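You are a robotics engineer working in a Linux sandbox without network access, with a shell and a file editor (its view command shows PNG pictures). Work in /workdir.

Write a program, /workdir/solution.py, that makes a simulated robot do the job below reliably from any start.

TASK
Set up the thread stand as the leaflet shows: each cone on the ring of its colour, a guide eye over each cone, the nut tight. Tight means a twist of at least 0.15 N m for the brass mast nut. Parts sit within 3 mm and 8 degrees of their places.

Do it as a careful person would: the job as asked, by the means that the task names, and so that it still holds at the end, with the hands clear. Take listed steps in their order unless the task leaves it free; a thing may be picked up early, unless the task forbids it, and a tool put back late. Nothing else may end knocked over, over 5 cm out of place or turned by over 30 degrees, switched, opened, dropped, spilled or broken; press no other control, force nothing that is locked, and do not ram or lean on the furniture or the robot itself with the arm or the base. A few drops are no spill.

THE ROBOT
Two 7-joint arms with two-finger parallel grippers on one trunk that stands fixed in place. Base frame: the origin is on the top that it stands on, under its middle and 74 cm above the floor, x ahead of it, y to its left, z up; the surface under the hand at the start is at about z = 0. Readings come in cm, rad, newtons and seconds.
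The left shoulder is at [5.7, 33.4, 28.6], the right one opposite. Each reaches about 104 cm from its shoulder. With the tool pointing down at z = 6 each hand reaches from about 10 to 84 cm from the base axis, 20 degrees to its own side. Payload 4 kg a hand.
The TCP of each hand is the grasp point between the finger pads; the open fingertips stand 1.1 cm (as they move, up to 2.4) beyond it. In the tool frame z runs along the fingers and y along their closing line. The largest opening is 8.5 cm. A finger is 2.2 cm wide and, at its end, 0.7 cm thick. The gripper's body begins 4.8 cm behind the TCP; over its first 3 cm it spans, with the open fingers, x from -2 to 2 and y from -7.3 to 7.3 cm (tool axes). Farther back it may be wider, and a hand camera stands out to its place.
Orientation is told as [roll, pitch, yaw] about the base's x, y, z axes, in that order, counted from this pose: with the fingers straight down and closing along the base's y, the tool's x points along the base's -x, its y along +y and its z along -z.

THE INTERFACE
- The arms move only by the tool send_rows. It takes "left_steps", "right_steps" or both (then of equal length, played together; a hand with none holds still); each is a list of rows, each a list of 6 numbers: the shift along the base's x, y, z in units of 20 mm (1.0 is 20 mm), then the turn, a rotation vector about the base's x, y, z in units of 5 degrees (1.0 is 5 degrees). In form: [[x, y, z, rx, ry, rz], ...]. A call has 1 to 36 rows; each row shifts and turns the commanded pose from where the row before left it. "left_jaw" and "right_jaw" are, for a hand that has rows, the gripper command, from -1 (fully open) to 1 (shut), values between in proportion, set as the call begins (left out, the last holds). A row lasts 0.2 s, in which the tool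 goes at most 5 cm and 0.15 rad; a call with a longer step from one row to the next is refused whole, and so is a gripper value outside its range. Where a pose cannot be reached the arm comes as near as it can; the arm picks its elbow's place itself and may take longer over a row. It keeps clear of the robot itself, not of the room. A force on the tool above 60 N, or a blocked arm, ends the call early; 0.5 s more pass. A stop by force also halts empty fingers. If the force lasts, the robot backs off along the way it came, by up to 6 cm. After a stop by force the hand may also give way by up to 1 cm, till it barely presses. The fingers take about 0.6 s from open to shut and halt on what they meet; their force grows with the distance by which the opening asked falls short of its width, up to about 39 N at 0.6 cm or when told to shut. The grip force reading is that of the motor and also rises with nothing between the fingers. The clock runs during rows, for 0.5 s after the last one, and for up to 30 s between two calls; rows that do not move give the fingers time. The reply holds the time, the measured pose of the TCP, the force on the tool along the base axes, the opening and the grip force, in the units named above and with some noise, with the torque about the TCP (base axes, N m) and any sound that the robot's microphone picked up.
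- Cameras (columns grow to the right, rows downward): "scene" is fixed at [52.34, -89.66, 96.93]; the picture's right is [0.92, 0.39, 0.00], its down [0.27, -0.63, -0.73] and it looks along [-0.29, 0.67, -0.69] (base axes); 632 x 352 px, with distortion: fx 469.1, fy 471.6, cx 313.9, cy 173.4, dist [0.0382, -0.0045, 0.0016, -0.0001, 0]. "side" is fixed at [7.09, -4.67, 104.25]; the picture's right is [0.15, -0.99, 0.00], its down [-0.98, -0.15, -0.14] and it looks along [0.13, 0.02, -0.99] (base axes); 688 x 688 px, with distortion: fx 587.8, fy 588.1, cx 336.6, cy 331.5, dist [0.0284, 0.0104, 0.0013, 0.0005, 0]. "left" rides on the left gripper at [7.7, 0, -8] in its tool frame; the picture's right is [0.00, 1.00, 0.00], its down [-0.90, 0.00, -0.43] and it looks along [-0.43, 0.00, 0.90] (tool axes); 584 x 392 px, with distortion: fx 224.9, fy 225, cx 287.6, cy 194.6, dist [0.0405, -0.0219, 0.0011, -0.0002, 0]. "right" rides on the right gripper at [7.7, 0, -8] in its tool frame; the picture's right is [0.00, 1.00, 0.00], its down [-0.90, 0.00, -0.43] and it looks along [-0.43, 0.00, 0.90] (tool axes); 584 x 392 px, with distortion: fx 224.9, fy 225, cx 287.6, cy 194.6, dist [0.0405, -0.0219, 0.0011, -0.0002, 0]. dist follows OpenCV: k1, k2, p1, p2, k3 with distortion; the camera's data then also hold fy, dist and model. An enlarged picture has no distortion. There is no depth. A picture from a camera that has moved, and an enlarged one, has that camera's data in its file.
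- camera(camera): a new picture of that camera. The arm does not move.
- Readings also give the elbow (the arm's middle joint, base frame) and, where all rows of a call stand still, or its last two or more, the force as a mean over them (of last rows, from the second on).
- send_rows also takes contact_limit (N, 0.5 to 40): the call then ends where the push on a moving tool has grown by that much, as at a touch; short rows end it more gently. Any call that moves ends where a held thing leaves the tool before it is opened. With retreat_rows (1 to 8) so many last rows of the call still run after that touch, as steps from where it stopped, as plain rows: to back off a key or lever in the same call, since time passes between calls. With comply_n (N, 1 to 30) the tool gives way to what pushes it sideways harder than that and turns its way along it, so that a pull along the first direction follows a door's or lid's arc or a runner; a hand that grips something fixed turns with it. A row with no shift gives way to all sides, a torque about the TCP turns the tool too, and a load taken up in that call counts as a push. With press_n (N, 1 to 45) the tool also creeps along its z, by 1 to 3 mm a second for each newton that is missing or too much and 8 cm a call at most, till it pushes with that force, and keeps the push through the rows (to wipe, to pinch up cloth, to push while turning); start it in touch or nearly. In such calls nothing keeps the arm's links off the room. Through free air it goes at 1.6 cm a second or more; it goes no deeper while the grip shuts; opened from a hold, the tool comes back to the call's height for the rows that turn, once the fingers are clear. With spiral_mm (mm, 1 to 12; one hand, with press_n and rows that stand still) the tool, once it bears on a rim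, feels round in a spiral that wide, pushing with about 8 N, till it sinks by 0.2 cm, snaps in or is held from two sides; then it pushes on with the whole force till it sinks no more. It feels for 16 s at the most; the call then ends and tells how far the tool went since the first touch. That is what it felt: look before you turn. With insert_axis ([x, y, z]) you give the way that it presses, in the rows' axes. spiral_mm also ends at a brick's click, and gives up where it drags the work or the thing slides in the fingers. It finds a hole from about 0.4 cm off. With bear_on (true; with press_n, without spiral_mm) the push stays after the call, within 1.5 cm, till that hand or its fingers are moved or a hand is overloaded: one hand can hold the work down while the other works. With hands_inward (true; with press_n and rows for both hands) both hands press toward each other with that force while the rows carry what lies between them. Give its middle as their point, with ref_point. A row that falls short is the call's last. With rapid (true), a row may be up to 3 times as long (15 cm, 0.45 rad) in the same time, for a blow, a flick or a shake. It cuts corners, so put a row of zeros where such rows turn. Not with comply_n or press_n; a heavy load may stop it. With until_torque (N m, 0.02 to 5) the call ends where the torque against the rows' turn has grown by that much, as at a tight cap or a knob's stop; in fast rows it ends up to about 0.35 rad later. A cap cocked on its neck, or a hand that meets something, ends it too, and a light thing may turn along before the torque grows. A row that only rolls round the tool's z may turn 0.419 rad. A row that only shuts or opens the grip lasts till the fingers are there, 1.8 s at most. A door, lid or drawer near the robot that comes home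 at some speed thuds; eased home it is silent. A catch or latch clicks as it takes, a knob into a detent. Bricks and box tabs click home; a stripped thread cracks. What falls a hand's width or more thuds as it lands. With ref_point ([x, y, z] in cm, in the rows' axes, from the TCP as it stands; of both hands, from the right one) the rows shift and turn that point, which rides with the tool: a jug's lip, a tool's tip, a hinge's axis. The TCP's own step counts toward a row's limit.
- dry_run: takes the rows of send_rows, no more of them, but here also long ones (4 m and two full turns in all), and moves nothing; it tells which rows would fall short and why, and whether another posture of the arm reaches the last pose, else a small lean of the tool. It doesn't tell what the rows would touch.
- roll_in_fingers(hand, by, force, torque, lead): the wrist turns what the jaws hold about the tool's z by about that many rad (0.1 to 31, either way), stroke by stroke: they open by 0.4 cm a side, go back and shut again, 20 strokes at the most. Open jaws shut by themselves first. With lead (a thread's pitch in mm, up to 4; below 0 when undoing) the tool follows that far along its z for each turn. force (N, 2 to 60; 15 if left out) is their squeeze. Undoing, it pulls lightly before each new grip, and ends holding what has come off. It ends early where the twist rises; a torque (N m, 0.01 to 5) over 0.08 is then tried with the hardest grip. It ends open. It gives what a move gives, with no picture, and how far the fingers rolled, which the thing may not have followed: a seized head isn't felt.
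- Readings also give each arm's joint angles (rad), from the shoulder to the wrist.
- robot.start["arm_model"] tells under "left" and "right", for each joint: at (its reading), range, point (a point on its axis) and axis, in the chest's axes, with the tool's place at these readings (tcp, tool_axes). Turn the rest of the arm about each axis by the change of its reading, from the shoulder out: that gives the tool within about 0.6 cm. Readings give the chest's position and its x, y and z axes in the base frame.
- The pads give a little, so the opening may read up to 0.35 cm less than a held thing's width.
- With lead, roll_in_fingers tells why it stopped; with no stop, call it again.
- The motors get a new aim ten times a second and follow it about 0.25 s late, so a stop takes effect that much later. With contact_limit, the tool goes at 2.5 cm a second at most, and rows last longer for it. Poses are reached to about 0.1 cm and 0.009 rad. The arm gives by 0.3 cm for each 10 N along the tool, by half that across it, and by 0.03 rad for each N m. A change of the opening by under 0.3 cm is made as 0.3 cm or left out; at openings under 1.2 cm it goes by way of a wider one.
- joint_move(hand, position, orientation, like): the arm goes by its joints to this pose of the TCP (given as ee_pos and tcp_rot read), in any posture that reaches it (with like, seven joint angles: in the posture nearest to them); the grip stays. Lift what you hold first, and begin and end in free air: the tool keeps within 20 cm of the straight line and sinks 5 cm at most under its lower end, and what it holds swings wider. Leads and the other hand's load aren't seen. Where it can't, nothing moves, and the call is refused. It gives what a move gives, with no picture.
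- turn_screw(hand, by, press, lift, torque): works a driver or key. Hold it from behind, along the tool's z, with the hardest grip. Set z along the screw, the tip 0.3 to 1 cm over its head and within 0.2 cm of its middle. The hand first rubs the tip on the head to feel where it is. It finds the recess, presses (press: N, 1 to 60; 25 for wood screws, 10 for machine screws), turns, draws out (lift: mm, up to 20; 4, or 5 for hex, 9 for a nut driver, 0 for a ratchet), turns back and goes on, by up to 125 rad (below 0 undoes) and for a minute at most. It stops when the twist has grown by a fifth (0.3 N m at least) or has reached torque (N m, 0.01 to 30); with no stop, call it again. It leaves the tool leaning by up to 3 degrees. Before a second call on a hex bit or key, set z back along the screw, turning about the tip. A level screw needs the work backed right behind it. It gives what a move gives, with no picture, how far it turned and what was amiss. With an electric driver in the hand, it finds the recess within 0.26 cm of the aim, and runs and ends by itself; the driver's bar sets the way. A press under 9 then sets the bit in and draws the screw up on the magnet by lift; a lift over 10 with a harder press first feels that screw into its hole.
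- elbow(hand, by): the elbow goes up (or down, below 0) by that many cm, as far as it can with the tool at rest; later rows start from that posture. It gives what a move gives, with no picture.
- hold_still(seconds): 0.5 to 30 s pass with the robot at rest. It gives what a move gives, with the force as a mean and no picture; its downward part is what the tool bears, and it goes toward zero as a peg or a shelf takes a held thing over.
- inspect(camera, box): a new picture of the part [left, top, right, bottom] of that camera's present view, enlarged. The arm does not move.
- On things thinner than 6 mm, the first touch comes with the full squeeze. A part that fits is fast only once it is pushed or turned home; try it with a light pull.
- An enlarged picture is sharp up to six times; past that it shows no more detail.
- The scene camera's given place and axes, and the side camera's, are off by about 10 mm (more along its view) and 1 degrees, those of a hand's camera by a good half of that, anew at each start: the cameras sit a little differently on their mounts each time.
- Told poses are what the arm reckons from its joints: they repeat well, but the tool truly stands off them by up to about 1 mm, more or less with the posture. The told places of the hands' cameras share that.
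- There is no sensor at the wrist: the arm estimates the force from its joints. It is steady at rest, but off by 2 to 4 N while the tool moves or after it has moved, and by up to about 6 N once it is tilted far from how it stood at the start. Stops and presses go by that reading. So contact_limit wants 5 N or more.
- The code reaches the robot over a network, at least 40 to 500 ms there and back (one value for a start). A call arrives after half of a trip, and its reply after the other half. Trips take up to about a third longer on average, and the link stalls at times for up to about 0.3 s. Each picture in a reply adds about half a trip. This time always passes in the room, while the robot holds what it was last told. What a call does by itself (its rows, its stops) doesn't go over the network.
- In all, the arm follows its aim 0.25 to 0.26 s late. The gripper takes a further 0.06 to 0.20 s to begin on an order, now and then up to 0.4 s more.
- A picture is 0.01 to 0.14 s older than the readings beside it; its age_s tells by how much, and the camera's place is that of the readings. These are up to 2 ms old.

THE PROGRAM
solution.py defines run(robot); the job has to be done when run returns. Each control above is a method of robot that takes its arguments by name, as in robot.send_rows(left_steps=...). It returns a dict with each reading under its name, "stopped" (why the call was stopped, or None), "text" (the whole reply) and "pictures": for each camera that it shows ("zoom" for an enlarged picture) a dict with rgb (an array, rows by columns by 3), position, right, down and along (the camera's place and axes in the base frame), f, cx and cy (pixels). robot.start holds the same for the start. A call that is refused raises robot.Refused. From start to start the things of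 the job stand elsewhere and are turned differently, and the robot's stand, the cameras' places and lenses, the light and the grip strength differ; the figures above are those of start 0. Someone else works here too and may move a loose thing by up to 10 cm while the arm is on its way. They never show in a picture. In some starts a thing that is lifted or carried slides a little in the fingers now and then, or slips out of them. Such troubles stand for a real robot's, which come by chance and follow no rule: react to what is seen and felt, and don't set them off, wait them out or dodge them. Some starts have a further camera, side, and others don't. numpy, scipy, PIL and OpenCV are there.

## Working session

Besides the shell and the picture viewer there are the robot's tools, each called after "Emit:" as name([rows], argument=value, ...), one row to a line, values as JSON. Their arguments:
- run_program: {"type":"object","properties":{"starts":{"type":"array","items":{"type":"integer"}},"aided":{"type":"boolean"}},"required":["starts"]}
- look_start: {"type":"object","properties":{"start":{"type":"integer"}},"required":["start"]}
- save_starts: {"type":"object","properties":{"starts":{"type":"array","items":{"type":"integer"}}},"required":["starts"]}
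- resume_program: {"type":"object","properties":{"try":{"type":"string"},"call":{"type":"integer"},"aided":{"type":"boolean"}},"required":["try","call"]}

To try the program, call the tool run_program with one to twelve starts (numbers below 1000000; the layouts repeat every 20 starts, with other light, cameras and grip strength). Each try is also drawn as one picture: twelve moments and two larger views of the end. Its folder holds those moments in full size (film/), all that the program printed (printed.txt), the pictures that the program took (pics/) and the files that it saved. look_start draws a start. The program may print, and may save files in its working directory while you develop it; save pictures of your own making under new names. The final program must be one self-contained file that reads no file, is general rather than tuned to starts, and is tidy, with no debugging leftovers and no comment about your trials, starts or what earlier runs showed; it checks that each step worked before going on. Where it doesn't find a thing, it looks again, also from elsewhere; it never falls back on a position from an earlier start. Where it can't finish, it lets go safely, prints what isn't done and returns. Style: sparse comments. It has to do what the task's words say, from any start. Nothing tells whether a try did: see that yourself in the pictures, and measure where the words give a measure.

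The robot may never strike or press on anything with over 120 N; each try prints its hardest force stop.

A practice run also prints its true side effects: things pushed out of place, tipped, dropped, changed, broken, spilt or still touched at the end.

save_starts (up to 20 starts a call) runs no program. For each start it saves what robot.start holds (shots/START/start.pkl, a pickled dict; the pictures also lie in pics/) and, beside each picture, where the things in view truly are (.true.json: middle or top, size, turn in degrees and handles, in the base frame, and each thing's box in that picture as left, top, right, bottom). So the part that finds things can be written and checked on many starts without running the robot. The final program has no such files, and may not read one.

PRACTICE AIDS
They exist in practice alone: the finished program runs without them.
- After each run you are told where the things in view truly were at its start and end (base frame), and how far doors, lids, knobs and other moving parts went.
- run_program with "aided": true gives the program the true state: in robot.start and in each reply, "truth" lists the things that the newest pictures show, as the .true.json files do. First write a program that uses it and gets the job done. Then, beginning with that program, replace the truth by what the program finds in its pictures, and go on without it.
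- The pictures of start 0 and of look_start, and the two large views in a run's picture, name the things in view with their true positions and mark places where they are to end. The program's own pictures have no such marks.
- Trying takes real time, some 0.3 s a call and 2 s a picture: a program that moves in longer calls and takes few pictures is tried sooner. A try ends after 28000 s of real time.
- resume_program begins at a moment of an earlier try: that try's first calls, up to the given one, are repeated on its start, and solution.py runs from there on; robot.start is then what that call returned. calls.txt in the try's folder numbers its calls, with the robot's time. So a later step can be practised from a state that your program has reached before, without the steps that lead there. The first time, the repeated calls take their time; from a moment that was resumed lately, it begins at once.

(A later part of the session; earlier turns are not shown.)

```bash
cd /workdir/dev/src; cat b_view.py c_parts.py d_find.py
```

```text
# Pictures


class View:
    """A picture and its camera; `mount` corrects the told place and axes in the camera's own frame."""

    def __init__(self, picture, mount=None):
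        self.rgb = cv2.GaussianBlur(np.asarray(picture["rgb"], np.float32), (0, 0), 0.7)
        self.size = np.array(self.rgb.shape[1::-1])
        self.focal = np.array([picture["f"], picture.get("fy", picture["f"])])
        self.middle = np.array([picture["cx"], picture["cy"]])
        self.lens = np.array(picture.get("dist", np.zeros(5)), float)
        self.told_place = np.array(picture["position"], float)
        axes = np.column_stack([picture["right"], picture["down"], picture["along"]])
        self.told_axes = Rotation.from_matrix(axes).as_matrix()
        self.remount(np.zeros(6) if mount is None else mount)

    def remount(self, mount):
        self.place = self.told_place + self.told_axes @ mount[:3]
        self.axes = self.told_axes @ turn_matrix(mount[3:])
        return self

    def project(self, points):
        local = (np.asarray(points, float) - self.place) @ self.axes
        flat = local[..., :2] / np.maximum(local[..., 2:], 1e-3)
        if self.lens.any():
            k1, k2, p1, p2 = self.lens[:4]
            a, b = flat[..., 0], flat[..., 1]
            r2 = np.minimum(a * a + b * b, 3.0)
            gain = 1 + k1 * r2 + k2 * r2 * r2
            flat = np.stack([a * gain + 2 * p1 * a * b + p2 * (r2 + 2 * a * a),
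                             b * gain + p1 * (r2 + 2 * b * b) + 2 * p2 * a * b], -1)
        return flat * self.focal + self.middle

    def on_level(self, pixels, z):
        flat = (np.asarray(pixels, float) - self.middle) / self.focal
        rays = np.concatenate([flat, np.ones(flat.shape[:-1] + (1,))], -1) @ self.axes.T
        return self.place + rays * (self.place[2] - z) / np.maximum(-rays[..., 2:], 0.05)

    def inside(self, pixels, border=1):
        return ((pixels >= border) & (pixels <= self.size - 1 - border)).all(-1)

    def sample(self, pixels, image=None):
        """Image values at the pixels; NaN outside the picture."""
        image = self.rgb if image is None else image
        flat = np.clip(pixels, -9, 9999).astype(np.float32).reshape(-1, 2)
        padded = np.resize(flat, (len(flat) // 512 + 1, 512, 2))
        values = cv2.remap(image, padded, None, cv2.INTER_LINEAR, borderValue=(np.nan,) * 4)
        return values.reshape((-1,) + image.shape[2:])[:len(flat)].reshape(pixels.shape[:-1] + image.shape[2:])

    def pixels_per_cm(self, point):
        return self.focal[0] / max((point - self.place) @ self.axes[:, 2], 1.0)


# The parts
#
# An outline has a row for each edge point: place, tangent, outward normal, facing and shade. Facing 1 shows only
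# from the side that it faces, -1 only from behind. Shade 1 is lighter inside, -1 darker. 0 is either.


def circle(centre, radius, count=16):
    return np.asarray(centre, float) + radius * heading(np.arange(count) * 2 * np.pi / count)


def rim(radius, z, facing=0, shade=0, centre=(0, 0, 0), count=40):
    normals = circle([0, 0, 0], 1, count)
    return np.c_[centre + radius * normals + z * UP, np.cross(UP, normals), normals, [[facing, shade]] * count]


def ridge(start, end, normal, facing=0, shade=0, count=6):
    along = np.subtract(end, start) / np.linalg.norm(np.subtract(end, start))
    return np.c_[np.linspace(start, end, count + 2)[1:-1], [[*along, *normal, facing, shade]] * count]


def polygon(sides, flats, z, facing=0, shade=0, count=6):
    corners = circle(z * UP, flats / 2 / np.cos(np.pi / sides), sides)
    return np.vstack([ridge(corners[k - 1], corners[k], heading((2 * k - 1) * np.pi / sides), facing, shade, count)
                      for k in range(sides)])


PINS = circle([0, 0, 0], PIN_CIRCLE, 3)
OUTLINES = {
    "washer": [rim(2.695, 0.71, -1, -1, count=60), rim(2.7, 0.1, 1, -1, count=60), rim(0.473, 0.81, count=20)],
    "holder": [rim(0.441, 3.4, 0, -1), rim(1.355, 3.4), rim(1.856, 0.02, 1)],
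    "cone": [rim(1.038, 10, 0, -1), rim(1.258, 10, -1, 1), rim(1.318, 8.9, 1), rim(2.1, 8.69, 1), rim(2.828, 0.88, 1)],
    "guide": [rim(1.3, 1.515, -1, -1), polygon(6, 0.95, 1.6, count=3),
              *(rim(0.46, 0.53, 0, 1, pin, 20) for pin in PINS), *(rim(0.227, 0.59, 0, -1, pin, 12) for pin in PINS)],
    "nut": [rim(0.322, 1.45, 0, -1, count=30), rim(1.2, 1.45, count=50)],
    "block": [polygon(4, 6.45, 0.75, -1, count=12), polygon(4, 6.45, 0.05, 1, count=12), rim(1.9, 3.55, 1, count=30)],
    "mast": [polygon(6, MAST_FLATS, MAST_SHOULDER), rim(0.2, MAST_LENGTH, count=16)],
    "base": [*(rim(radius, DISC_TOP, 0, shade, pin, 48) for pin in PINS for radius, shade in zip(RING_RADII, (1, -1))),
             rim(9.405, 1.1, -1, 1, count=90), polygon(6, SOCKET_FLATS, SOCKET_TOP, 0, -1, 4)],
    "held mast": [rim(0.2, MAST_LENGTH, 1, 1, count=24), rim(0.2, MAST_LENGTH, -1, count=24), polygon(6, MAST_FLATS, 0.2, 1, count=10),
                  *(ridge([-0.346, 0.6 * side, 0.3], [-0.346, 0.6 * side, 12], [-0.5, 0.866 * side, 0], count=20)
                    for side in (-1, 1))],
}
OUTLINES = {name: np.vstack(rows) for name, rows in OUTLINES.items()}


@dataclass
class Kind:
    """`posts` are the (radius, top) that fill it, `period` its turn symmetry (0 if round); it is gripped with the
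    fingertips at height `tips`, where it is `width` wide, by asking for an opening `squeeze` less than that."""
    posts: list
    period: float = 0.0
    tips: float = 0.0
    width: float = 0.0
    squeeze: float = 1.0

    @property
    def height(self):
        return self.posts[-1][1]

    @property
    def radius(self):
        return self.posts[0][0]

    @property
    def narrowest(self):
        """A smaller opening means empty fingers; that of soft felt tells nothing."""
        return self.width - 0.8 if self.height > 1 else 0.0


KINDS = {
    "washer": Kind([(2.7, 0.8)], 0, 0.18, 5.4, 0.55),
    "holder": Kind([(1.85, 1.7), (1.6, 3.4)], 0, 1.2, 3.55),
    "cone": Kind([(2.85, 4.5), (2.5, 9), (1.3, 10)], 0, 6.0, 4.8),
    "mast": Kind([(0.75, MAST_LENGTH)], SIXTH, 13.6, MAST_FLATS),
    "guide": Kind([(6.2, 0.6), (1.3, 1.6)], THIRD, 0.7, 2.6),
    "nut": Kind([(1.3, 1.45)], 0, 0.35, 2.6),
    "block": Kind([(4.6, 0.8), (1.9, 3.6)], np.pi / 2),
    "base": Kind([(DISC_RADIUS, DISC_TOP), (1.45, SOCKET_TOP)], THIRD),
}


@dataclass(eq=False)
class Thing:
    """A thing standing upright with the middle of its foot at `place`."""
    kind: str
    place: np.ndarray
    yaw: float = 0.0
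    colour: str = ""
    score: float = 0.0

    @property
    def axes(self):
        return turn_matrix(self.yaw * UP)

    def posts(self):
        x, y, z = self.place
        posts = [(x, y, radius, z if z > PIN_TOP else 0, z + top) for radius, top in KINDS[self.kind].posts]
        if self.kind == "base":
            posts += [(*pin[:2], 0.4, 0, PIN_TOP) for pin in self.place + PINS @ self.axes.T]
        return posts


# Finding things from afar

CORNERS = np.array([[0, 0], [1, 0], [1, 1], [0, 1]])


def log_colours(view, points):
    return np.log(view.sample(view.project(points)) + 6)


def typical(values):
    values = values.reshape(-1, values.shape[-1])
    values = values[~np.isnan(values).any(1)]
    return np.median(values, 0) if len(values) else np.full(values.shape[1], np.nan)


def colour_name(tint):
    """The name of a log colour taken relative to a grey."""
    red, green, blue = tint
    if red - green > 0.6 and red - blue > 0.5:
        return "red"
    if min(red, green) - blue > 0.4:
        return "yellow"
    if blue - red > 0.25 and blue - green > 0.2:
        return "blue"
    if green - red > 0.2 and green - blue > 0.15:
        return "green"
    return ""


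class Level:
    """A view redrawn from above on the level plane at height z, in log colours."""

    def __init__(self, view, z, cell=0.125):
        corners = view.on_level(view.size * CORNERS, z)[:, :2]
        span = 1.7 * (view.place[2] - z)
        self.low = np.maximum(corners.min(0), view.place[:2] - span)
        high = np.maximum(np.minimum(corners.max(0), view.place[:2] + span), self.low + 1)
        self.z, self.cell = z, cell
        x, y = (np.arange(a, b, cell) for a, b in zip(self.low, high))
        self.colours = log_colours(view, np.stack(np.broadcast_arrays(x[:, None], y[None, :], z), -1))
        self.light = self.colours.mean(2)

    def around(self, image, radius, count):
        pad = int(radius / self.cell) + 2
        wide = np.pad(image, pad, constant_values=np.nan)
        rows, columns = image.shape
        steps = np.round(circle([0, 0, 0], radius / self.cell, count)[:, :2]).astype(int) + pad
        return np.stack([wide[i:i + rows, j:j + columns] for i, j in steps])

    def peaks(self, contrasts, spare, least, most=12):
        """Places where all but `spare` of the contrasts exceed `least`, with their scores."""
        contrasts = np.sort(np.nan_to_num(contrasts, nan=-0.1), axis=0)
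        score = cv2.GaussianBlur(contrasts[spare:spare + 3].mean(0), (0, 0), 1.0)
        width = int(2.0 / self.cell) | 1
        tops = np.argwhere((score == cv2.dilate(score, np.ones((width, width)))) & (contrasts[spare] > least))
        tops = sorted(tops, key=lambda top: -score[tuple(top)])[:most]
        return [(np.r_[self.low + top * self.cell, self.z], float(score[tuple(top)])) for top in tops]


def ground_colour(view, place, radius):
    return typical(log_colours(view, circle([place[0], place[1], 0], radius, 24)))


def on_foot(top, kind):
    return top - KINDS[kind].height * UP


def find_washers(view):
    level = Level(view, 0.5, 0.2)
    contrasts = level.around(level.light, 3.3, 16) - level.around(level.light, 2.1, 16)
    for place, score in level.peaks(contrasts, 3, 0.12):
        face = log_colours(view, np.vstack([circle(place, radius) for radius in (1.1, 1.6, 2.1)]))
        tint = typical(face) - ground_colour(view, place, 3.6)
        uneven = np.nanmedian(np.abs(face - typical(face)))
        FEAT("washer", place, score, tint.mean(), np.ptp(tint), tint[0] - tint[2], uneven)
        if -1.3 < tint.mean() < -0.25 and np.ptp(tint) < 0.3 and uneven < 0.12:
            yield Thing("washer", place * [1, 1, 0], score=score)


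def find_bored(view, kind, face_radius):
    """Places where a plain top face surrounds a dark bore, with the face's colour relative to the table."""
    level = Level(view, KINDS[kind].height)
    bore = cv2.GaussianBlur(level.light, (0, 0), 1.0)
    for place, score in level.peaks(level.around(level.light, face_radius, 12) - bore, 0, 0.2):
        face = log_colours(view, np.vstack([circle(place, face_radius * share) for share in (0.85, 1.15)]))
        if np.isnan(face).any():
            continue
        rim = log_colours(view, circle(place, 2.2 * face_radius + 0.3)).mean(1)
        drop = np.nanquantile(typical(face).mean() - np.r_[rim, typical(face).mean()], 0.75)
        yield place, score, typical(face) - ground_colour(view, place, 4.5), float(face.std(0).max()), drop


def find_holders(view):
    for place, score, tint, uneven, drop in find_bored(view, "holder", 0.9):
        FEAT("holder", place, score, tint.mean(), tint[0] - tint[2], tint[1] - tint[2], uneven, drop)
        if score > 0.7 and tint.mean() > 0.15 and 0 < tint[0] - tint[2] < 0.65 and uneven < 0.14 and drop > 0.2:
            yield Thing("holder", on_foot(place, "holder"), score=score)


def find_nuts(view):
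    for place, score, tint, uneven, drop in find_bored(view, "nut", 0.75):
        outside = typical(log_colours(view, circle(place, 2.3))) - ground_colour(view, place, 4.5)
        FEAT("nut", place, score, tint.mean(), tint[0] - tint[2], tint[1] - tint[2], uneven, outside[0] - outside[2])
        if tint[0] - tint[2] > 0.7 and tint[1] - tint[2] > 0.5 and uneven < 0.25 and outside[0] - outside[2] < 0.3:
            yield Thing("nut", on_foot(place, "nut"), score=score)


def cone_colour(view, top):
    """The commonest colour of the thread under a cone's white tube, and its share."""
    white = typical(log_colours(view, circle(top, 1.14)))
    names = [colour_name(tint) for tint in log_colours(view, circle(top - UP, 1.8, 24)) - white]
    colour = max(("green", *RING_COLOURS), key=names.count)
    return colour, names.count(colour) / len(names)


def find_cones(view):
    level = Level(view, KINDS["cone"].height, 0.08)
    pale = level.colours.min(2)
    contrasts = level.around(pale, 1.14, 16) - np.maximum(level.around(pale, 0.75, 16), level.around(pale, 0.3, 16))
    for place, score in level.peaks(contrasts, 2, 0.2):
        colour, share = cone_colour(view, place)
        FEAT("cone", place, score, share)
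        if score > 0.35 and share > 0.35:
            yield Thing("cone", on_foot(place, "cone"), colour=colour, score=score)


def find_guides(view):
    level = Level(view, 1.1)
    contrasts = level.around(level.light, 2.0, 16) - level.around(level.light, 0.7, 16)
    yaws = np.radians(np.arange(0, 120, 2.0))
    along = heading(yaws[:, None, None] + THIRD * np.arange(3)[:, None])
    across = np.cross(UP, along)
    for place, _ in level.peaks(contrasts, 7, 0.2):
        best = (0, None, None)
        for dx, dy in product(np.arange(-0.4, 0.5, 0.2), repeat=2):
            hub = np.array([place[0] + dx, place[1] + dy, 0.45])
            arms = hub + along * np.array([2.6, 3.4, 4.2])[:, None]
            light = [log_colours(view, points).mean(-1) for points in
                     (arms, arms + 0.8 * across, arms - 0.8 * across, hub + PIN_CIRCLE * along + 0.33 * across,
                      hub + PIN_CIRCLE * along - 0.33 * across)]
            dark = np.nan_to_num(np.minimum(light[1], light[2]) - light[0]).mean(2)
            eyes = np.nan_to_num(np.minimum(light[3], light[4]) - light[0][..., 2:])[..., 0]
            scores = np.sort(np.minimum(dark, 0.6) + np.minimum(eyes, 1.5) / 2, axis=1) @ [0.2, 0.6, 0.2]
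            scores = np.where(np.median(dark, axis=1) > 0.15, scores, 0)
            best = max(best, (scores.max(), hub, yaws[scores.argmax()]), key=lambda entry: entry[0])
        FEAT("guide", place, best[0])
        if best[0] > 0.55:
            yield Thing("guide", best[1] * [1, 1, 0], best[2], score=best[0])


def find_blocks(view):
    level = Level(view, 0.8, 0.25)
    warm = level.colours[..., 0] - level.colours[..., 2]
    contrasts = level.around(warm, 2.7, 16) - level.around(warm, 5.2, 16)
    sides = heading(np.radians(np.arange(0, 90, 3.0))[:, None, None] + np.arange(4)[:, None] * np.pi / 2)
    rim = np.array([-2.75, -1.4, 0, 1.4, 2.75])[:, None] * np.cross(UP, sides)
    for place, _ in level.peaks(contrasts, 5, 0.35):
        best = (0, None)
        for dx, dy in product(np.arange(-0.9, 1.0, 0.3), repeat=2):
            middle = place + [dx, dy, 0]
            inner, outer = (log_colours(view, middle + rim + sides * reach) @ [1, 0, -1] for reach in (2.8, 3.8))
            score = np.sort(np.nan_to_num(inner - outer).reshape(len(sides), -1), axis=1)[:, 4:9].mean(1).max()
            best = max(best, (score, middle), key=lambda entry: entry[0])
        if best[1] is None:
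            continue
        tint = typical(log_colours(view, circle(best[1], 2.6))) - ground_colour(view, best[1], 5.5)
        FEAT("block", place, best[0], tint[0] - tint[2], tint[0] - tint[1])
        if best[0] > 0.55 and 0.1 < tint[0] - tint[1] < 0.7:
            yield Thing("block", best[1] * [1, 1, 0], score=best[0])


def ring_colour(view, centre):
    white = typical(log_colours(view, circle(centre, 3.8)))
    red, green, blue = typical(log_colours(view, circle(centre, 3.1))) - white
    leads = {"red": red - green, "yellow": green - blue, "blue": blue - green}
    return max(leads, key=leads.get)


def find_bases(view):
    """A pale disc with three rings; its yaw points to one of the pins."""
    level = Level(view, DISC_TOP, 0.25)
    pale = level.colours.min(2)
    yaws = np.radians(np.arange(0, 120, 3.0))
    pins = PIN_CIRCLE * heading(yaws[:, None, None] + THIRD * np.arange(3)[:, None])
    for place, _ in level.peaks(level.around(pale, 9.0, 24) - level.around(pale, 10.2, 24), 10, 0.15, 4):
        outside, inside = (log_colours(view, pins + circle(place, radius)).min(-1) for radius in (3.85, 3.0))
        scores = np.clip(np.nan_to_num(outside - inside), -0.4, 0.4).mean((1, 2))
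        FEAT("base", place, scores.max())
        if scores.max() > 0.07:
            yield Thing("base", place * [1, 1, 0], yaws[scores.argmax()], score=scores.max())


FINDERS = {"washer": find_washers, "holder": find_holders, "cone": find_cones, "guide": find_guides,
           "nut": find_nuts, "block": find_blocks}


def leaflet_scores(views, guesses):
    """How well a pale board stands out along its outline, for each guess (x, y, yaw) of its lower edge."""
    half, shares = LEAFLET_WIDTH / 2, np.linspace(0.08, 0.92, 6)
    length = np.hypot(LEAFLET_RUN, LEAFLET_HEIGHT)
    slope = np.array([LEAFLET_RUN, 0, LEAFLET_HEIGHT]) / length
    sideways = np.array([0, 1.0, 0])
    edges = [(slope * height + sideways * half * (2 * share - 1), slope * way)
             for height, way in ((0, -1), (length, 1)) for share in shares]
    edges += [(slope * length * share + sideways * half * way, sideways * way) for way in (-1, 1) for share in shares]
    spots, outward = np.array(edges).transpose(1, 0, 2)
    local = np.stack([spots - 1.2 * outward, spots + 1.6 * outward])
    local[..., 2] = np.maximum(local[..., 2], 0)
    along = heading(guesses[:, 2])[:, None, None]
    points = (np.c_[guesses[:, :2], np.zeros(len(guesses))][:, None, None] + local[..., :1] * along
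              + local[..., 1:2] * np.cross(UP, along) + local[..., 2:] * UP)
    total = np.zeros(len(guesses))
    for view in views:
        pale = view.sample(view.project(points), np.log(view.rgb.min(2) + 6))
        contrast = np.clip(np.nan_to_num(pale[:, 0] - pale[:, 1]), -0.4, 0.4)
        facing = np.einsum("nj,nj->n", view.place - points[:, 0, 0], slope[0] * UP - slope[2] * along[:, 0, 0]) > 3
        total += contrast.mean(1) * facing
    return total / 0.4


def find_leaflet(views, near):
    """The middle of the lower edge and the yaw of the leaflet that faces a point."""
    yaws, depths, offsets = np.meshgrid(np.radians(np.arange(-100, 101, 4)), np.arange(12, 46, 1.5), np.arange(-30, 31, 2))
    yaws, depths, offsets = yaws.ravel(), depths.ravel()[:, None], offsets.ravel()[:, None]
    guesses = np.c_[(near + depths * heading(yaws) + offsets * heading(yaws + np.pi / 2))[:, :2], yaws]
    for shrink in (1, 0.5, 0.25):
        scores = leaflet_scores(views, guesses)
        nudges = np.array(list(product((-1, 0, 1), repeat=3))) * [1, 1, 0.04] * shrink
        guesses = (guesses[np.argsort(-scores)[:30], None] + nudges).reshape(-1, 3)
    scores = leaflet_scores(views, guesses)
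    return tuple(guesses[scores.argmax()]), scores.max()
```

```bash
cd /workdir/dev/src; cat d_fit.py e_room.py f_arm.py
```

```text
# Fitting outlines

FINEST_STEP = 0.1


@dataclass
class Frame:
    """Where an outline lies; `match` is the share of its visible edge points that the pictures bear out."""
    place: np.ndarray
    axes: np.ndarray
    match: float = 0.0

    @property
    def yaw(self):
        return float(np.arctan2(self.axes[1, 0], self.axes[0, 0]))

    def moved(self, twists, pivot=0.0):
        """Shifted, turned about the point at height `pivot`, and stretched along y, all in its own axes."""
        axes = self.axes @ turn_matrix(twists[..., 3:6]) * (1 + twists[..., None, 6:] * [0, 1, 0])
        return Frame(self.place + (twists[..., :3] + pivot * UP) @ self.axes.T - pivot * axes[..., 2], axes)

    def points(self, local):
        return self.place[..., None, :] + local @ np.swapaxes(self.axes, -1, -2)


def visible_rows(view, outline, frame, cover):
    points, normals = frame.points(outline[:, :3]), outline[:, 6:9] @ frame.axes.T
    rays = view.place - points
    lengths = np.linalg.norm(rays, axis=1, keepdims=True)
    level = rays - np.outer(rays @ frame.axes[:, 2], frame.axes[:, 2])
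    facing = np.sum(normals * level, 1) / np.maximum(np.linalg.norm(level, axis=1), 1e-6)
    shows = ((outline[:, 9] == 0) | (outline[:, 9] * facing > 0.05)) & view.inside(view.project(points), 4)
    steps = np.linspace(0, 1, 48)[:, None, None] ** 1.5 * (lengths - 4.3) + 0.3
    return outline[shows & (cover.gap(points + steps * rays / lengths).min(0) > 0)]


def outline_contrast(view, rows, frames, width):
    inside, outside = (log_colours(view, frames.points(rows[:, :3] + way * width * rows[:, 6:9])) for way in (-1, 1))
    change = np.nan_to_num(inside - outside)
    contrast = np.where(rows[:, 10] == 0, np.abs(change).max(-1), (change * rows[:, 10:11]).max(-1))
    return np.minimum(contrast, 0.5).mean(1)


def search_outline(views, visible, frame, span, pivot):
    """The frame within `span` (three shifts, three turns, a stretch) at which the outline has the most contrast."""
    offsets = np.vstack(visible)[:, :3] - pivot * UP
    levers = np.r_[1, 1, 1, [np.linalg.norm(np.cross(axis, offsets), axis=1).max() for axis in np.eye(3)], np.abs(offsets[:, 1]).max()]
    step = FINEST_STEP
    while np.prod(2 * np.ceil(span * levers / step) + 1) > 4000:
        step *= 1.25
    counts = np.ceil(span * levers / step)
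    guesses = np.array(list(product(*(np.arange(-count, count + 1) for count in counts)))) * step / levers
    nudges = np.array(list(product(*((-1, 0, 1) if count else (0,) for count in counts)))) / levers
    while True:
        frames = frame.moved(guesses, pivot)
        scores = sum(outline_contrast(view, rows[::len(rows) // 120 + 1], frames, 0.8 * step)
                     for view, rows in zip(views, visible) if len(rows))
        if step < 0.7 * FINEST_STEP:
            return frame.moved(guesses[scores.argmax()], pivot)
        step /= 2
        guesses = (guesses[np.argsort(-scores)[:8], None] + nudges * step).reshape(-1, 7)


def find_edges(view, rows, frame, window):
    """For each row the strongest edge within `window` pixels: of the clear ones the points, pixels and normals."""
    pixels, ahead, outward = (view.project(frame.points(rows[:, :3] + 0.01 * way)) for way in (0, rows[:, 3:6], rows[:, 6:9]))
    normals = (ahead - pixels)[:, ::-1] * [1, -1]
    normals *= (np.sign(np.sum(normals * (outward - pixels), 1)) / np.linalg.norm(normals, axis=1))[:, None]
    along = normals[:, ::-1] * [1, -1]
    offsets = np.arange(-window - 1.5, window + 1.6, 0.5)
    line = pixels[:, None] + offsets[:, None] * normals[:, None]
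    colours = np.mean([view.sample(line + shift * along[:, None]) for shift in (-1.5, 0, 1.5)], axis=0)
    change = np.nan_to_num(colours[:, :-4] - colours[:, 4:])
    strength = np.linalg.norm(change, axis=2) * ((change.max(2) + change.min(2)) * rows[:, 10:11] >= 0)
    peak = (strength[:, 1:-1] >= strength[:, :-2]) & (strength[:, 1:-1] > strength[:, 2:])
    best = (peak * strength[:, 1:-1] / (1 + (offsets[3:-3] / window) ** 2)).argmax(1)
    every = np.arange(len(rows))
    before, top, after = (strength[every, best + k] for k in range(3))
    found = offsets[best + 3] + 0.25 * np.clip((before - after) / np.minimum(before - 2 * top + after, -1e-6), -1, 1)
    clear = peak[every, best] & (top > 2.5 + 0.04 * np.nan_to_num(colours[every, best + 3]).mean(1))
    return rows[clear, :3], (pixels + found[:, None] * normals)[clear], normals[clear]


def edge_misses(views, edges, frame):
    return np.concatenate([np.sum((view.project(frame.points(points)) - pixels) * normals, 1)
                           for view, (points, pixels, normals) in zip(views, edges)])


def soften(misses, softness):
    """Residuals in which stray edges count little, and many edge points as a few dozen."""
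    return np.sign(misses) * np.sqrt(np.log1p((misses / softness) ** 2) * 40 / max(len(misses), 40))


def refine_outline(views, visible, frame, freedom, pivot):
    basis = np.diag(freedom)[freedom > 0]
    sharpness = np.mean([view.pixels_per_cm(frame.place + pivot * UP) for view in views])
    shares = np.zeros(len(basis))
    for reach in (0.1, 0.05, 0.025, 0):
        window = np.ceil(max(reach * sharpness, 3))
        edges = [find_edges(view, rows, frame.moved(shares @ basis, pivot), window) for view, rows in zip(views, visible)]
        shares = least_squares(lambda trial: np.r_[soften(edge_misses(views, edges, frame.moved(trial @ basis, pivot)), window / 4), trial],
                               shares, max_nfev=15).x
    fitted = frame.moved(shares @ basis, pivot)
    close = np.abs(edge_misses(views, edges, fitted)) < 0.8 + 0.012 * sharpness
    fitted.match = close.sum() / sum(len(rows) for rows in visible)
    SHOW(views, visible, fitted, edges)
    return fitted


def fit_mount(views, edges, frame, turn_freedom):
    """A thing's frame and the camera's mount that agree best with its edges in several views, and the miss in pixels."""
    def unpack(shares):
        return frame.moved(np.r_[shares[:2], 0, 0, 0, turn_freedom * shares[2], 0]), shares[3:] * np.repeat([1.0, 0.015], 3)

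    def misses(fitted, mount):
        return edge_misses([view.remount(mount) for view in views], edges, fitted)

    best = unpack(least_squares(lambda shares: np.r_[misses(*unpack(shares)), shares], np.zeros(9), loss="soft_l1").x)
    return *best, float(np.median(np.abs(misses(*best))))


def fit_outline(views, outline, frame, span, freedom, cover, pivot=0.0):
    """Search within `span`, then fit to the edges; `freedom` tells how far each shift and turn is likely to go."""
    for stage, limits in ((search_outline, span), (refine_outline, freedom)):
        visible = [visible_rows(view, outline, frame, cover) for view in views]
        if len(visible[0]) < 16:
            return Frame(frame.place, frame.axes)
        frame = stage(views, visible, frame, np.r_[limits, 0.0][:7], pivot)
    return frame


# Clearances

ROBOT_POSTS = [(0, 0, 5.6, 0, 7), (3, 0, 3.8, 7, 17), (-2, 0, 4.2, 7, 17), (-7, 0, 4.5, 7, 17), (0, 0, 2.6, 0, 120),
               (6, 33, 5.0, 0, 20), (6, 33, 7.0, 21, 35), (6, -33, 5.0, 0, 20), (6, -33, 7.0, 21, 35)]


def hand_balls(opening):
    """Balls (x, y, z, radius) in the tool frame that fill the hand and wrist."""
    half, tip = opening / 2, finger_reach(opening)
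    balls = [(0, 0, -7, 2.2), (0, 0, -11.5, 4.2), (0, 0, -16, 4.2), (0, 0, -21, 4.5), (0, 0, -26, 4.8),
             (0, 0, -31, 6), (5.5, 0, -15, 2.4)]
    for side in (-1, 1):
        balls += [(0, 2.5 * side, -7, 2.2), (-4.2, side, -9.6, 1.6), (-4.2, side, -11, 1.6),
                  (6.8, 1.1 * side, -9.8, 1.9), (9.0, 1.1 * side, -8.8, 1.9), (5.5, 2.8 * side, -15, 2.4),
                  (0, (half + 0.75) * side, tip - 3.1, 1.2)]
        for x in (-1, 1):
            balls += [(0.75 * x, (half + 0.35) * side, tip - 0.35, 0.38), (0.4 * x, (half + 0.7) * side, tip - 1.6, 0.8),
                      (0.6 * x, (half + 1.85) * side, tip - 5.1, 1.3), (0.7 * x, 5.3 * side, -7, 1.5)]
    return np.array(balls)


@dataclass
class Obstacles:
    """Upright posts (x, y, radius, foot, top), balls (x, y, z, radius) and leaflets (x, y, yaw) backed by a wall."""
    posts: list
    balls: list
    leaflets: list

    def wall_gap(self, points):
        gaps = [LEAFLET_DEPTH - (points - [x, y, 0]) @ heading(yaw) for x, y, yaw in self.leaflets[:1]]
        return gaps[0] if gaps else np.full(points.shape[:-1], 99.0)

    def gap(self, points):
        x, y, z = np.moveaxis(points, -1, 0)
        gap = self.wall_gap(points) - 1.5
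        for px, py, radius, foot, top in self.posts:
            out, over = np.hypot(x - px, y - py) - radius, np.maximum(z - top, foot - z if foot else -99)
            gap = np.minimum(gap, np.where((out > 0) & (over > 0), np.hypot(out, over), np.maximum(out, over)))
        for ball in self.balls:
            gap = np.minimum(gap, np.linalg.norm(points - ball[:3], axis=-1) - ball[3])
        for px, py, yaw in self.leaflets:
            offset = points - [px, py, 0]
            depth, across = offset @ heading(yaw), np.abs(offset @ heading(yaw + np.pi / 2))
            face = (z * LEAFLET_RUN - depth * LEAFLET_HEIGHT) / np.hypot(LEAFLET_RUN, LEAFLET_HEIGHT)
            gap = np.minimum(gap, np.maximum.reduce([face, across - LEAFLET_WIDTH / 2, z - LEAFLET_HEIGHT]) - 1.0)
        return gap

    def clearance(self, poses, opening, load=()):
        """For each pose, the least gap of the hand and its load (balls about the TCP, upright) to anything."""
        poses, balls = np.atleast_2d(poses), hand_balls(opening)
        points = poses[:, None, :3] + np.einsum("nij,kj->nki", tool_axes(poses), balls[:, :3])
        gaps = self.gap(points) - balls[:, 3]
        bulky = balls[:, 3] > 1.4
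        gaps[:, bulky] = np.minimum(gaps[:, bulky], points[:, bulky, 2] - balls[bulky, 3])
        if len(load):
            load = np.array(load)
            gaps = np.hstack([gaps, self.gap(poses[:, None, :3] + load[:, :3]) - load[:, 3]])
        return gaps.min(1)


# Motion

WRIST_BACK = 31.0
WRIST_SPAN = (25.0, 71.5)
TWIST_RANGE = np.radians([8, 318])


def raised(poses, by):
    return poses + by * np.eye(5)[2]


def at_height(poses, z):
    return np.c_[poses[:, :2], z, poses[:, 3:]]


class Rig:
    """The robot with its newest readings."""

    def __init__(self, robot):
        self.robot = robot
        self.readings = robot.start

    def call(self, control, **arguments):
        try:
            reply = getattr(self.robot, control)(**arguments)
        except self.robot.Refused as refusal:
            raise Trouble(f"{control} was refused: {refusal}") from refusal
        if "left_ee_pos" in reply:
            self.readings = reply
        return reply


class Arm:
    def __init__(self, rig, name):
        self.rig, self.name, self.side = rig, name, HANDS[name]
        start = rig.robot.start
        self.shoulder = np.add(start["chest position"], start["arm_model"][name]["point"][1])
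        self.lens = start["pictures"][name]
        self.mount = np.zeros(6)
        self.calibrated = self.emptied = False
        self.aim, self.aim_axes = self.place, self.axes

    def read(self, what):
        return np.array(self.rig.readings[f"{self.name}_{what}"], float)

    @property
    def place(self):
        return self.read("ee_pos")

    @property
    def axes(self):
        return Rotation.from_euler("xyz", self.read("tcp_rot")).as_matrix() @ FINGERS_DOWN

    @property
    def opening(self):
        return float(self.read("opening"))

    @property
    def pose(self):
        """The commanded pose."""
        yaw = np.arctan2(-self.aim_axes[0, 1], self.aim_axes[1, 1])
        lean = np.arctan2(-self.aim_axes[:, 2] @ heading(yaw), -self.aim_axes[2, 2])
        return np.r_[self.aim, yaw, lean]

    def balls(self):
        """Balls that fill the arm as it stands."""
        elbow, wrist = self.read("elbow"), self.place - WRIST_BACK * self.axes[:, 2]
        links = np.vstack([np.linspace(self.shoulder, elbow, 6)[1:], np.linspace(elbow, wrist, 5)[1:]])
        hand = np.linspace(wrist, self.place - 6 * self.axes[:, 2], 4)
        return [np.r_[point, 7.0] for point in links] + [np.r_[point, 10.0] for point in hand]

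    @property
    def elbow_sag(self):
        """How far the elbow is below the highest place that it could have."""
        elbow, axis = self.read("elbow") - self.shoulder, self.place - WRIST_BACK * self.axes[:, 2] - self.shoulder
        axis /= np.linalg.norm(axis)
        out = elbow - (elbow @ axis) * axis
        return float(np.linalg.norm(out) * np.hypot(*axis[:2]) - out[2])

    def to_polar(self, poses):
        """(radius, bearing, z, twist, lean) about the shoulder; the last joint bounds the twist."""
        poses = np.asarray(poses, float)
        dx, dy = poses[..., 0] - self.shoulder[0], poses[..., 1] - self.shoulder[1]
        bearing = np.arctan2(dy, dx)
        twist = (self.side * (poses[..., 3] - bearing) + 0.3) % (2 * np.pi) - 0.3
        return np.stack([np.hypot(dx, dy), bearing, poses[..., 2], twist, poses[..., 4]], -1)

    def from_polar(self, polar):
        radius, bearing, z, twist, lean = np.moveaxis(np.asarray(polar, float), -1, 0)
        return np.stack([self.shoulder[0] + radius * np.cos(bearing), self.shoulder[1] + radius * np.sin(bearing),
                         z, bearing + self.side * twist, lean], -1)

    def reach_margin(self, poses):
        poses = np.atleast_2d(poses)
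        span = np.linalg.norm(poses[:, :3] - WRIST_BACK * tool_axes(poses)[:, :, 2] - self.shoulder, axis=1)
        return np.minimum(span - WRIST_SPAN[0], WRIST_SPAN[1] - span)

    def can_take(self, poses):
        twist = self.to_polar(np.atleast_2d(poses))[:, 3]
        return (self.reach_margin(poses) > 0) & (twist >= TWIST_RANGE[0]) & (twist <= TWIST_RANGE[1])

    def trace(self, corners):
        """Poses a row apart along a line through polar corners."""
        poses = []
        for start, end in zip(corners, corners[1:]):
            fine = self.from_polar(np.linspace(start, end, 9))
            shift = np.linalg.norm(np.diff(fine[:, :3], axis=0), axis=1).max() * 8
            turn = np.hypot(*(fine[-1, 3:] - fine[0, 3:]))
            if shift > 0.02 or turn > 0.002:
                poses.append(self.from_polar(np.linspace(start, end, int(max(shift / 3.5, turn / 0.135)) + 2)[1:]))
        return np.vstack(poses) if poses else self.from_polar(corners[-1:])

    def routes(self, goal, obstacles, opening, load, floor):
        """Ways to the goal that rise, swing round the shoulder and come down: clear and short ones first."""
        start, end = self.to_polar(self.pose), self.to_polar(goal)
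        expected = np.pi - 0.3 - self.read("joint angles")[6]
        start[3] = expected + wrap(start[3] - expected)
        ends = np.array([self.pose, goal])
        least = min(0.3, *(obstacles.clearance(ends, opening, load) - 0.2))
        wanted = min(3.0, *(obstacles.clearance(at_height(ends, np.maximum(ends[:, 2], floor)), opening, load) - 0.2))
        ranked = []
        for rise, radius, timing, slope in product((0, 4, 9, 16, 24), (None, 30, 24, 19, 38), (0.5, 0, 1), (0, 1)):
            if slope and abs(start[2] - end[2]) < 5:
                continue
            first, last = start.copy(), end.copy()
            first[2], last[2] = np.maximum([start[2], end[2]] if slope else [max(start[2], end[2])] * 2, floor) + rise
            out, back = first.copy(), last.copy()
            if radius:
                out[0] = back[0] = radius
            if timing == 0.5:
                middle = [out, back]
            else:
                turned = (out if timing == 0 else back).copy()
                turned[3:] = (back if timing == 0 else out)[3:]
                middle = [out, turned, back]
            path = self.trace([start, first, *middle, last, end])
            gaps = obstacles.clearance(path, opening, load)
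            short = min(self.reach_margin(path).min() - min(0, *self.reach_margin(ends)), 0)
            cost = len(path) + 60 * (wanted - gaps[path[:, 2] > floor - 0.1].min(initial=wanted)) - 40 * short + 10 * slope
            if gaps.min() > least:
                ranked.append((cost, len(ranked), path))
                if len(ranked) == 1 and cost == len(path):
                    yield ranked.pop()[2]
        yield from (path for _, _, path in sorted(ranked)[:5])

    def rows(self, poses, start=None):
        places = np.vstack([self.aim if start is None else start[:3], np.asarray(poses)[:, :3]])
        axes = [self.aim_axes if start is None else tool_axes(start), *tool_axes(poses)]
        turns = np.degrees([turn_between(a, b) for a, b in zip(axes, axes[1:])])
        return np.hstack([np.diff(places, axis=0) / 2, turns / 5]).tolist()

    def falls_short(self, poses):
        picks = np.unique(np.linspace(0, len(poses) - 1, 36).round().astype(int))
        reply = self.rig.call("dry_run", **{f"{self.name}_steps": self.rows(poses[picks])})
        DRY(self, reply)
        return "fall short" in reply["text"]

    def follow(self, poses, opening=None, **options):
        """Send the hand through the poses; False if it was stopped or fell short."""
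        poses = np.atleast_2d(poses)
        if opening is not None:
            options[f"{self.name}_jaw"] = float(np.clip(1 - opening / 4.25, -1, 1))
        for first in range(0, len(poses), 36):
            leg, origin = poses[first:first + 36], self.aim
            reply = self.rig.call("send_rows", **{f"{self.name}_steps": self.rows(leg)}, **options)
            self.aim, self.aim_axes = leg[-1, :3].copy(), tool_axes(leg[-1])
            miss, twist = self.place - self.aim, turn_between(self.aim_axes, self.axes)
            dbg("    move", self.name, leg[-1], "miss", miss, twist * 1000, "F", self.read("contact_force"), "sag %.0f" % self.elbow_sag, "o", self.opening, (reply["stopped"] or "")[:200], reply.get("sound", ""))
            self.emptied |= "left the tool" in (reply["stopped"] or "")
            if reply["stopped"] or np.linalg.norm(miss) > 0.6 or np.linalg.norm(twist) > 0.04:
                self.resync(origin if "contact_limit" in options else None)
                return False
            self.aim = self.aim + 0.2 * miss
            self.aim_axes = turn_matrix(0.2 * twist) @ self.aim_axes
        return True

    def resync(self, origin=None):
        """After a stop the commanded pose is where the tool got to, on the line from `origin` if it kept to one."""
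        place = self.place
        if origin is not None and np.linalg.norm(self.aim - origin) > 0.01:
            along = (self.aim - origin) / np.linalg.norm(self.aim - origin)
            on_line = origin + along * ((place - origin) @ along)
            if np.linalg.norm(on_line - place) < 0.3 and np.linalg.norm(turn_between(self.aim_axes, self.axes)) < 0.02:
                self.aim = on_line
                return
        self.aim, self.aim_axes = place, self.axes

    def line(self, goal, step=2.5):
        start = self.pose
        change = np.array(goal, float) - start
        change[3] = wrap(change[3])
        count = int(max(np.linalg.norm(change[:3]) / step, np.hypot(*change[3:]) / 0.12)) + 1
        return start + np.linspace(0, 1, count + 1)[1:, None] * change

    def slide(self, goal, step=2.5, **options):
        return self.follow(self.line(goal, step), **options)

    def shift_to(self, z, step=2.5, **options):
        goal = self.pose
        goal[2] = z
        return self.slide(goal, step, **options)

    def set_jaws(self, opening):
        self.emptied = False
        self.follow([self.pose] * (3 + int(abs(opening - self.opening) / 2.5)), opening)

    def feel_down(self, width, force):
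        """Feel for a hole in a spiral `width` mm wide, and push into it."""
        reply = self.rig.call("send_rows", **{f"{self.name}_steps": [[0] * 6] * 3}, press_n=force, spiral_mm=width,
                              insert_axis=[0, 0, -1])
        dbg("    spiral", reply["text"][-300:])
        self.resync()

    def travel(self, goal, obstacles, load=(), floor=0.0, then=None, opening=None, reshape=None):
        """Go to the goal by a clear route, reshaped if that is in reach, from which the poses `then` are in reach too."""
        if self.elbow_sag > 8:
            self.rig.call("elbow", hand=self.name, by=self.elbow_sag)
            dbg("    ELBOW raised, sag now %.1f" % self.elbow_sag, self.place - self.aim)
            self.resync()
        width = max(self.opening, opening or 0)
        for route in islice(self.routes(np.asarray(goal, float), obstacles, width, load, floor), 3):
            for path in (reshape(route), route) if reshape else (route,):
                if not self.falls_short(path if then is None else np.vstack([path, then])):
                    return self.follow(path, opening)
        return False

    def camera_pose(self, camera, yaw, lean=0.0):
        """The pose that puts the hand's camera at a point."""
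        pose = np.array([0, 0, 0, yaw, lean], float)
        pose[:3] = camera - tool_axes(pose) @ HAND_CAMERA
        return pose

    def picture(self, box=None):
        if box is None:
            return View(self.rig.call("camera", camera=self.name)["pictures"][self.name], self.mount)
        return View(self.rig.call("inspect", camera=self.name, box=[int(v) for v in box])["pictures"]["zoom"], self.mount)

    def look_at(self, points, margin):
        """An enlarged picture of the points with `margin` cm around them."""
        told = np.column_stack([[0, 1, 0], [-0.9026, 0, -0.4305], [-0.4305, 0, 0.9026]])
        right, down, along = (self.axes @ told).T
        view = View(dict(self.lens, position=self.place + self.axes @ HAND_CAMERA, right=right, down=down, along=along),
                    self.mount)
        points = np.atleast_2d(points)
        pixels, pad = view.project(points), margin * view.pixels_per_cm(points.mean(0))
        low, high = pixels.min(0) - pad, pixels.max(0) + pad
        half = view.size / 2 * np.clip(((high - low) / view.size).max(), 1 / 6, 1)
        middle = np.clip((low + high) / 2, half, view.size - half)
        return self.picture([*np.ceil(middle - half), *np.floor(middle + half)])
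```

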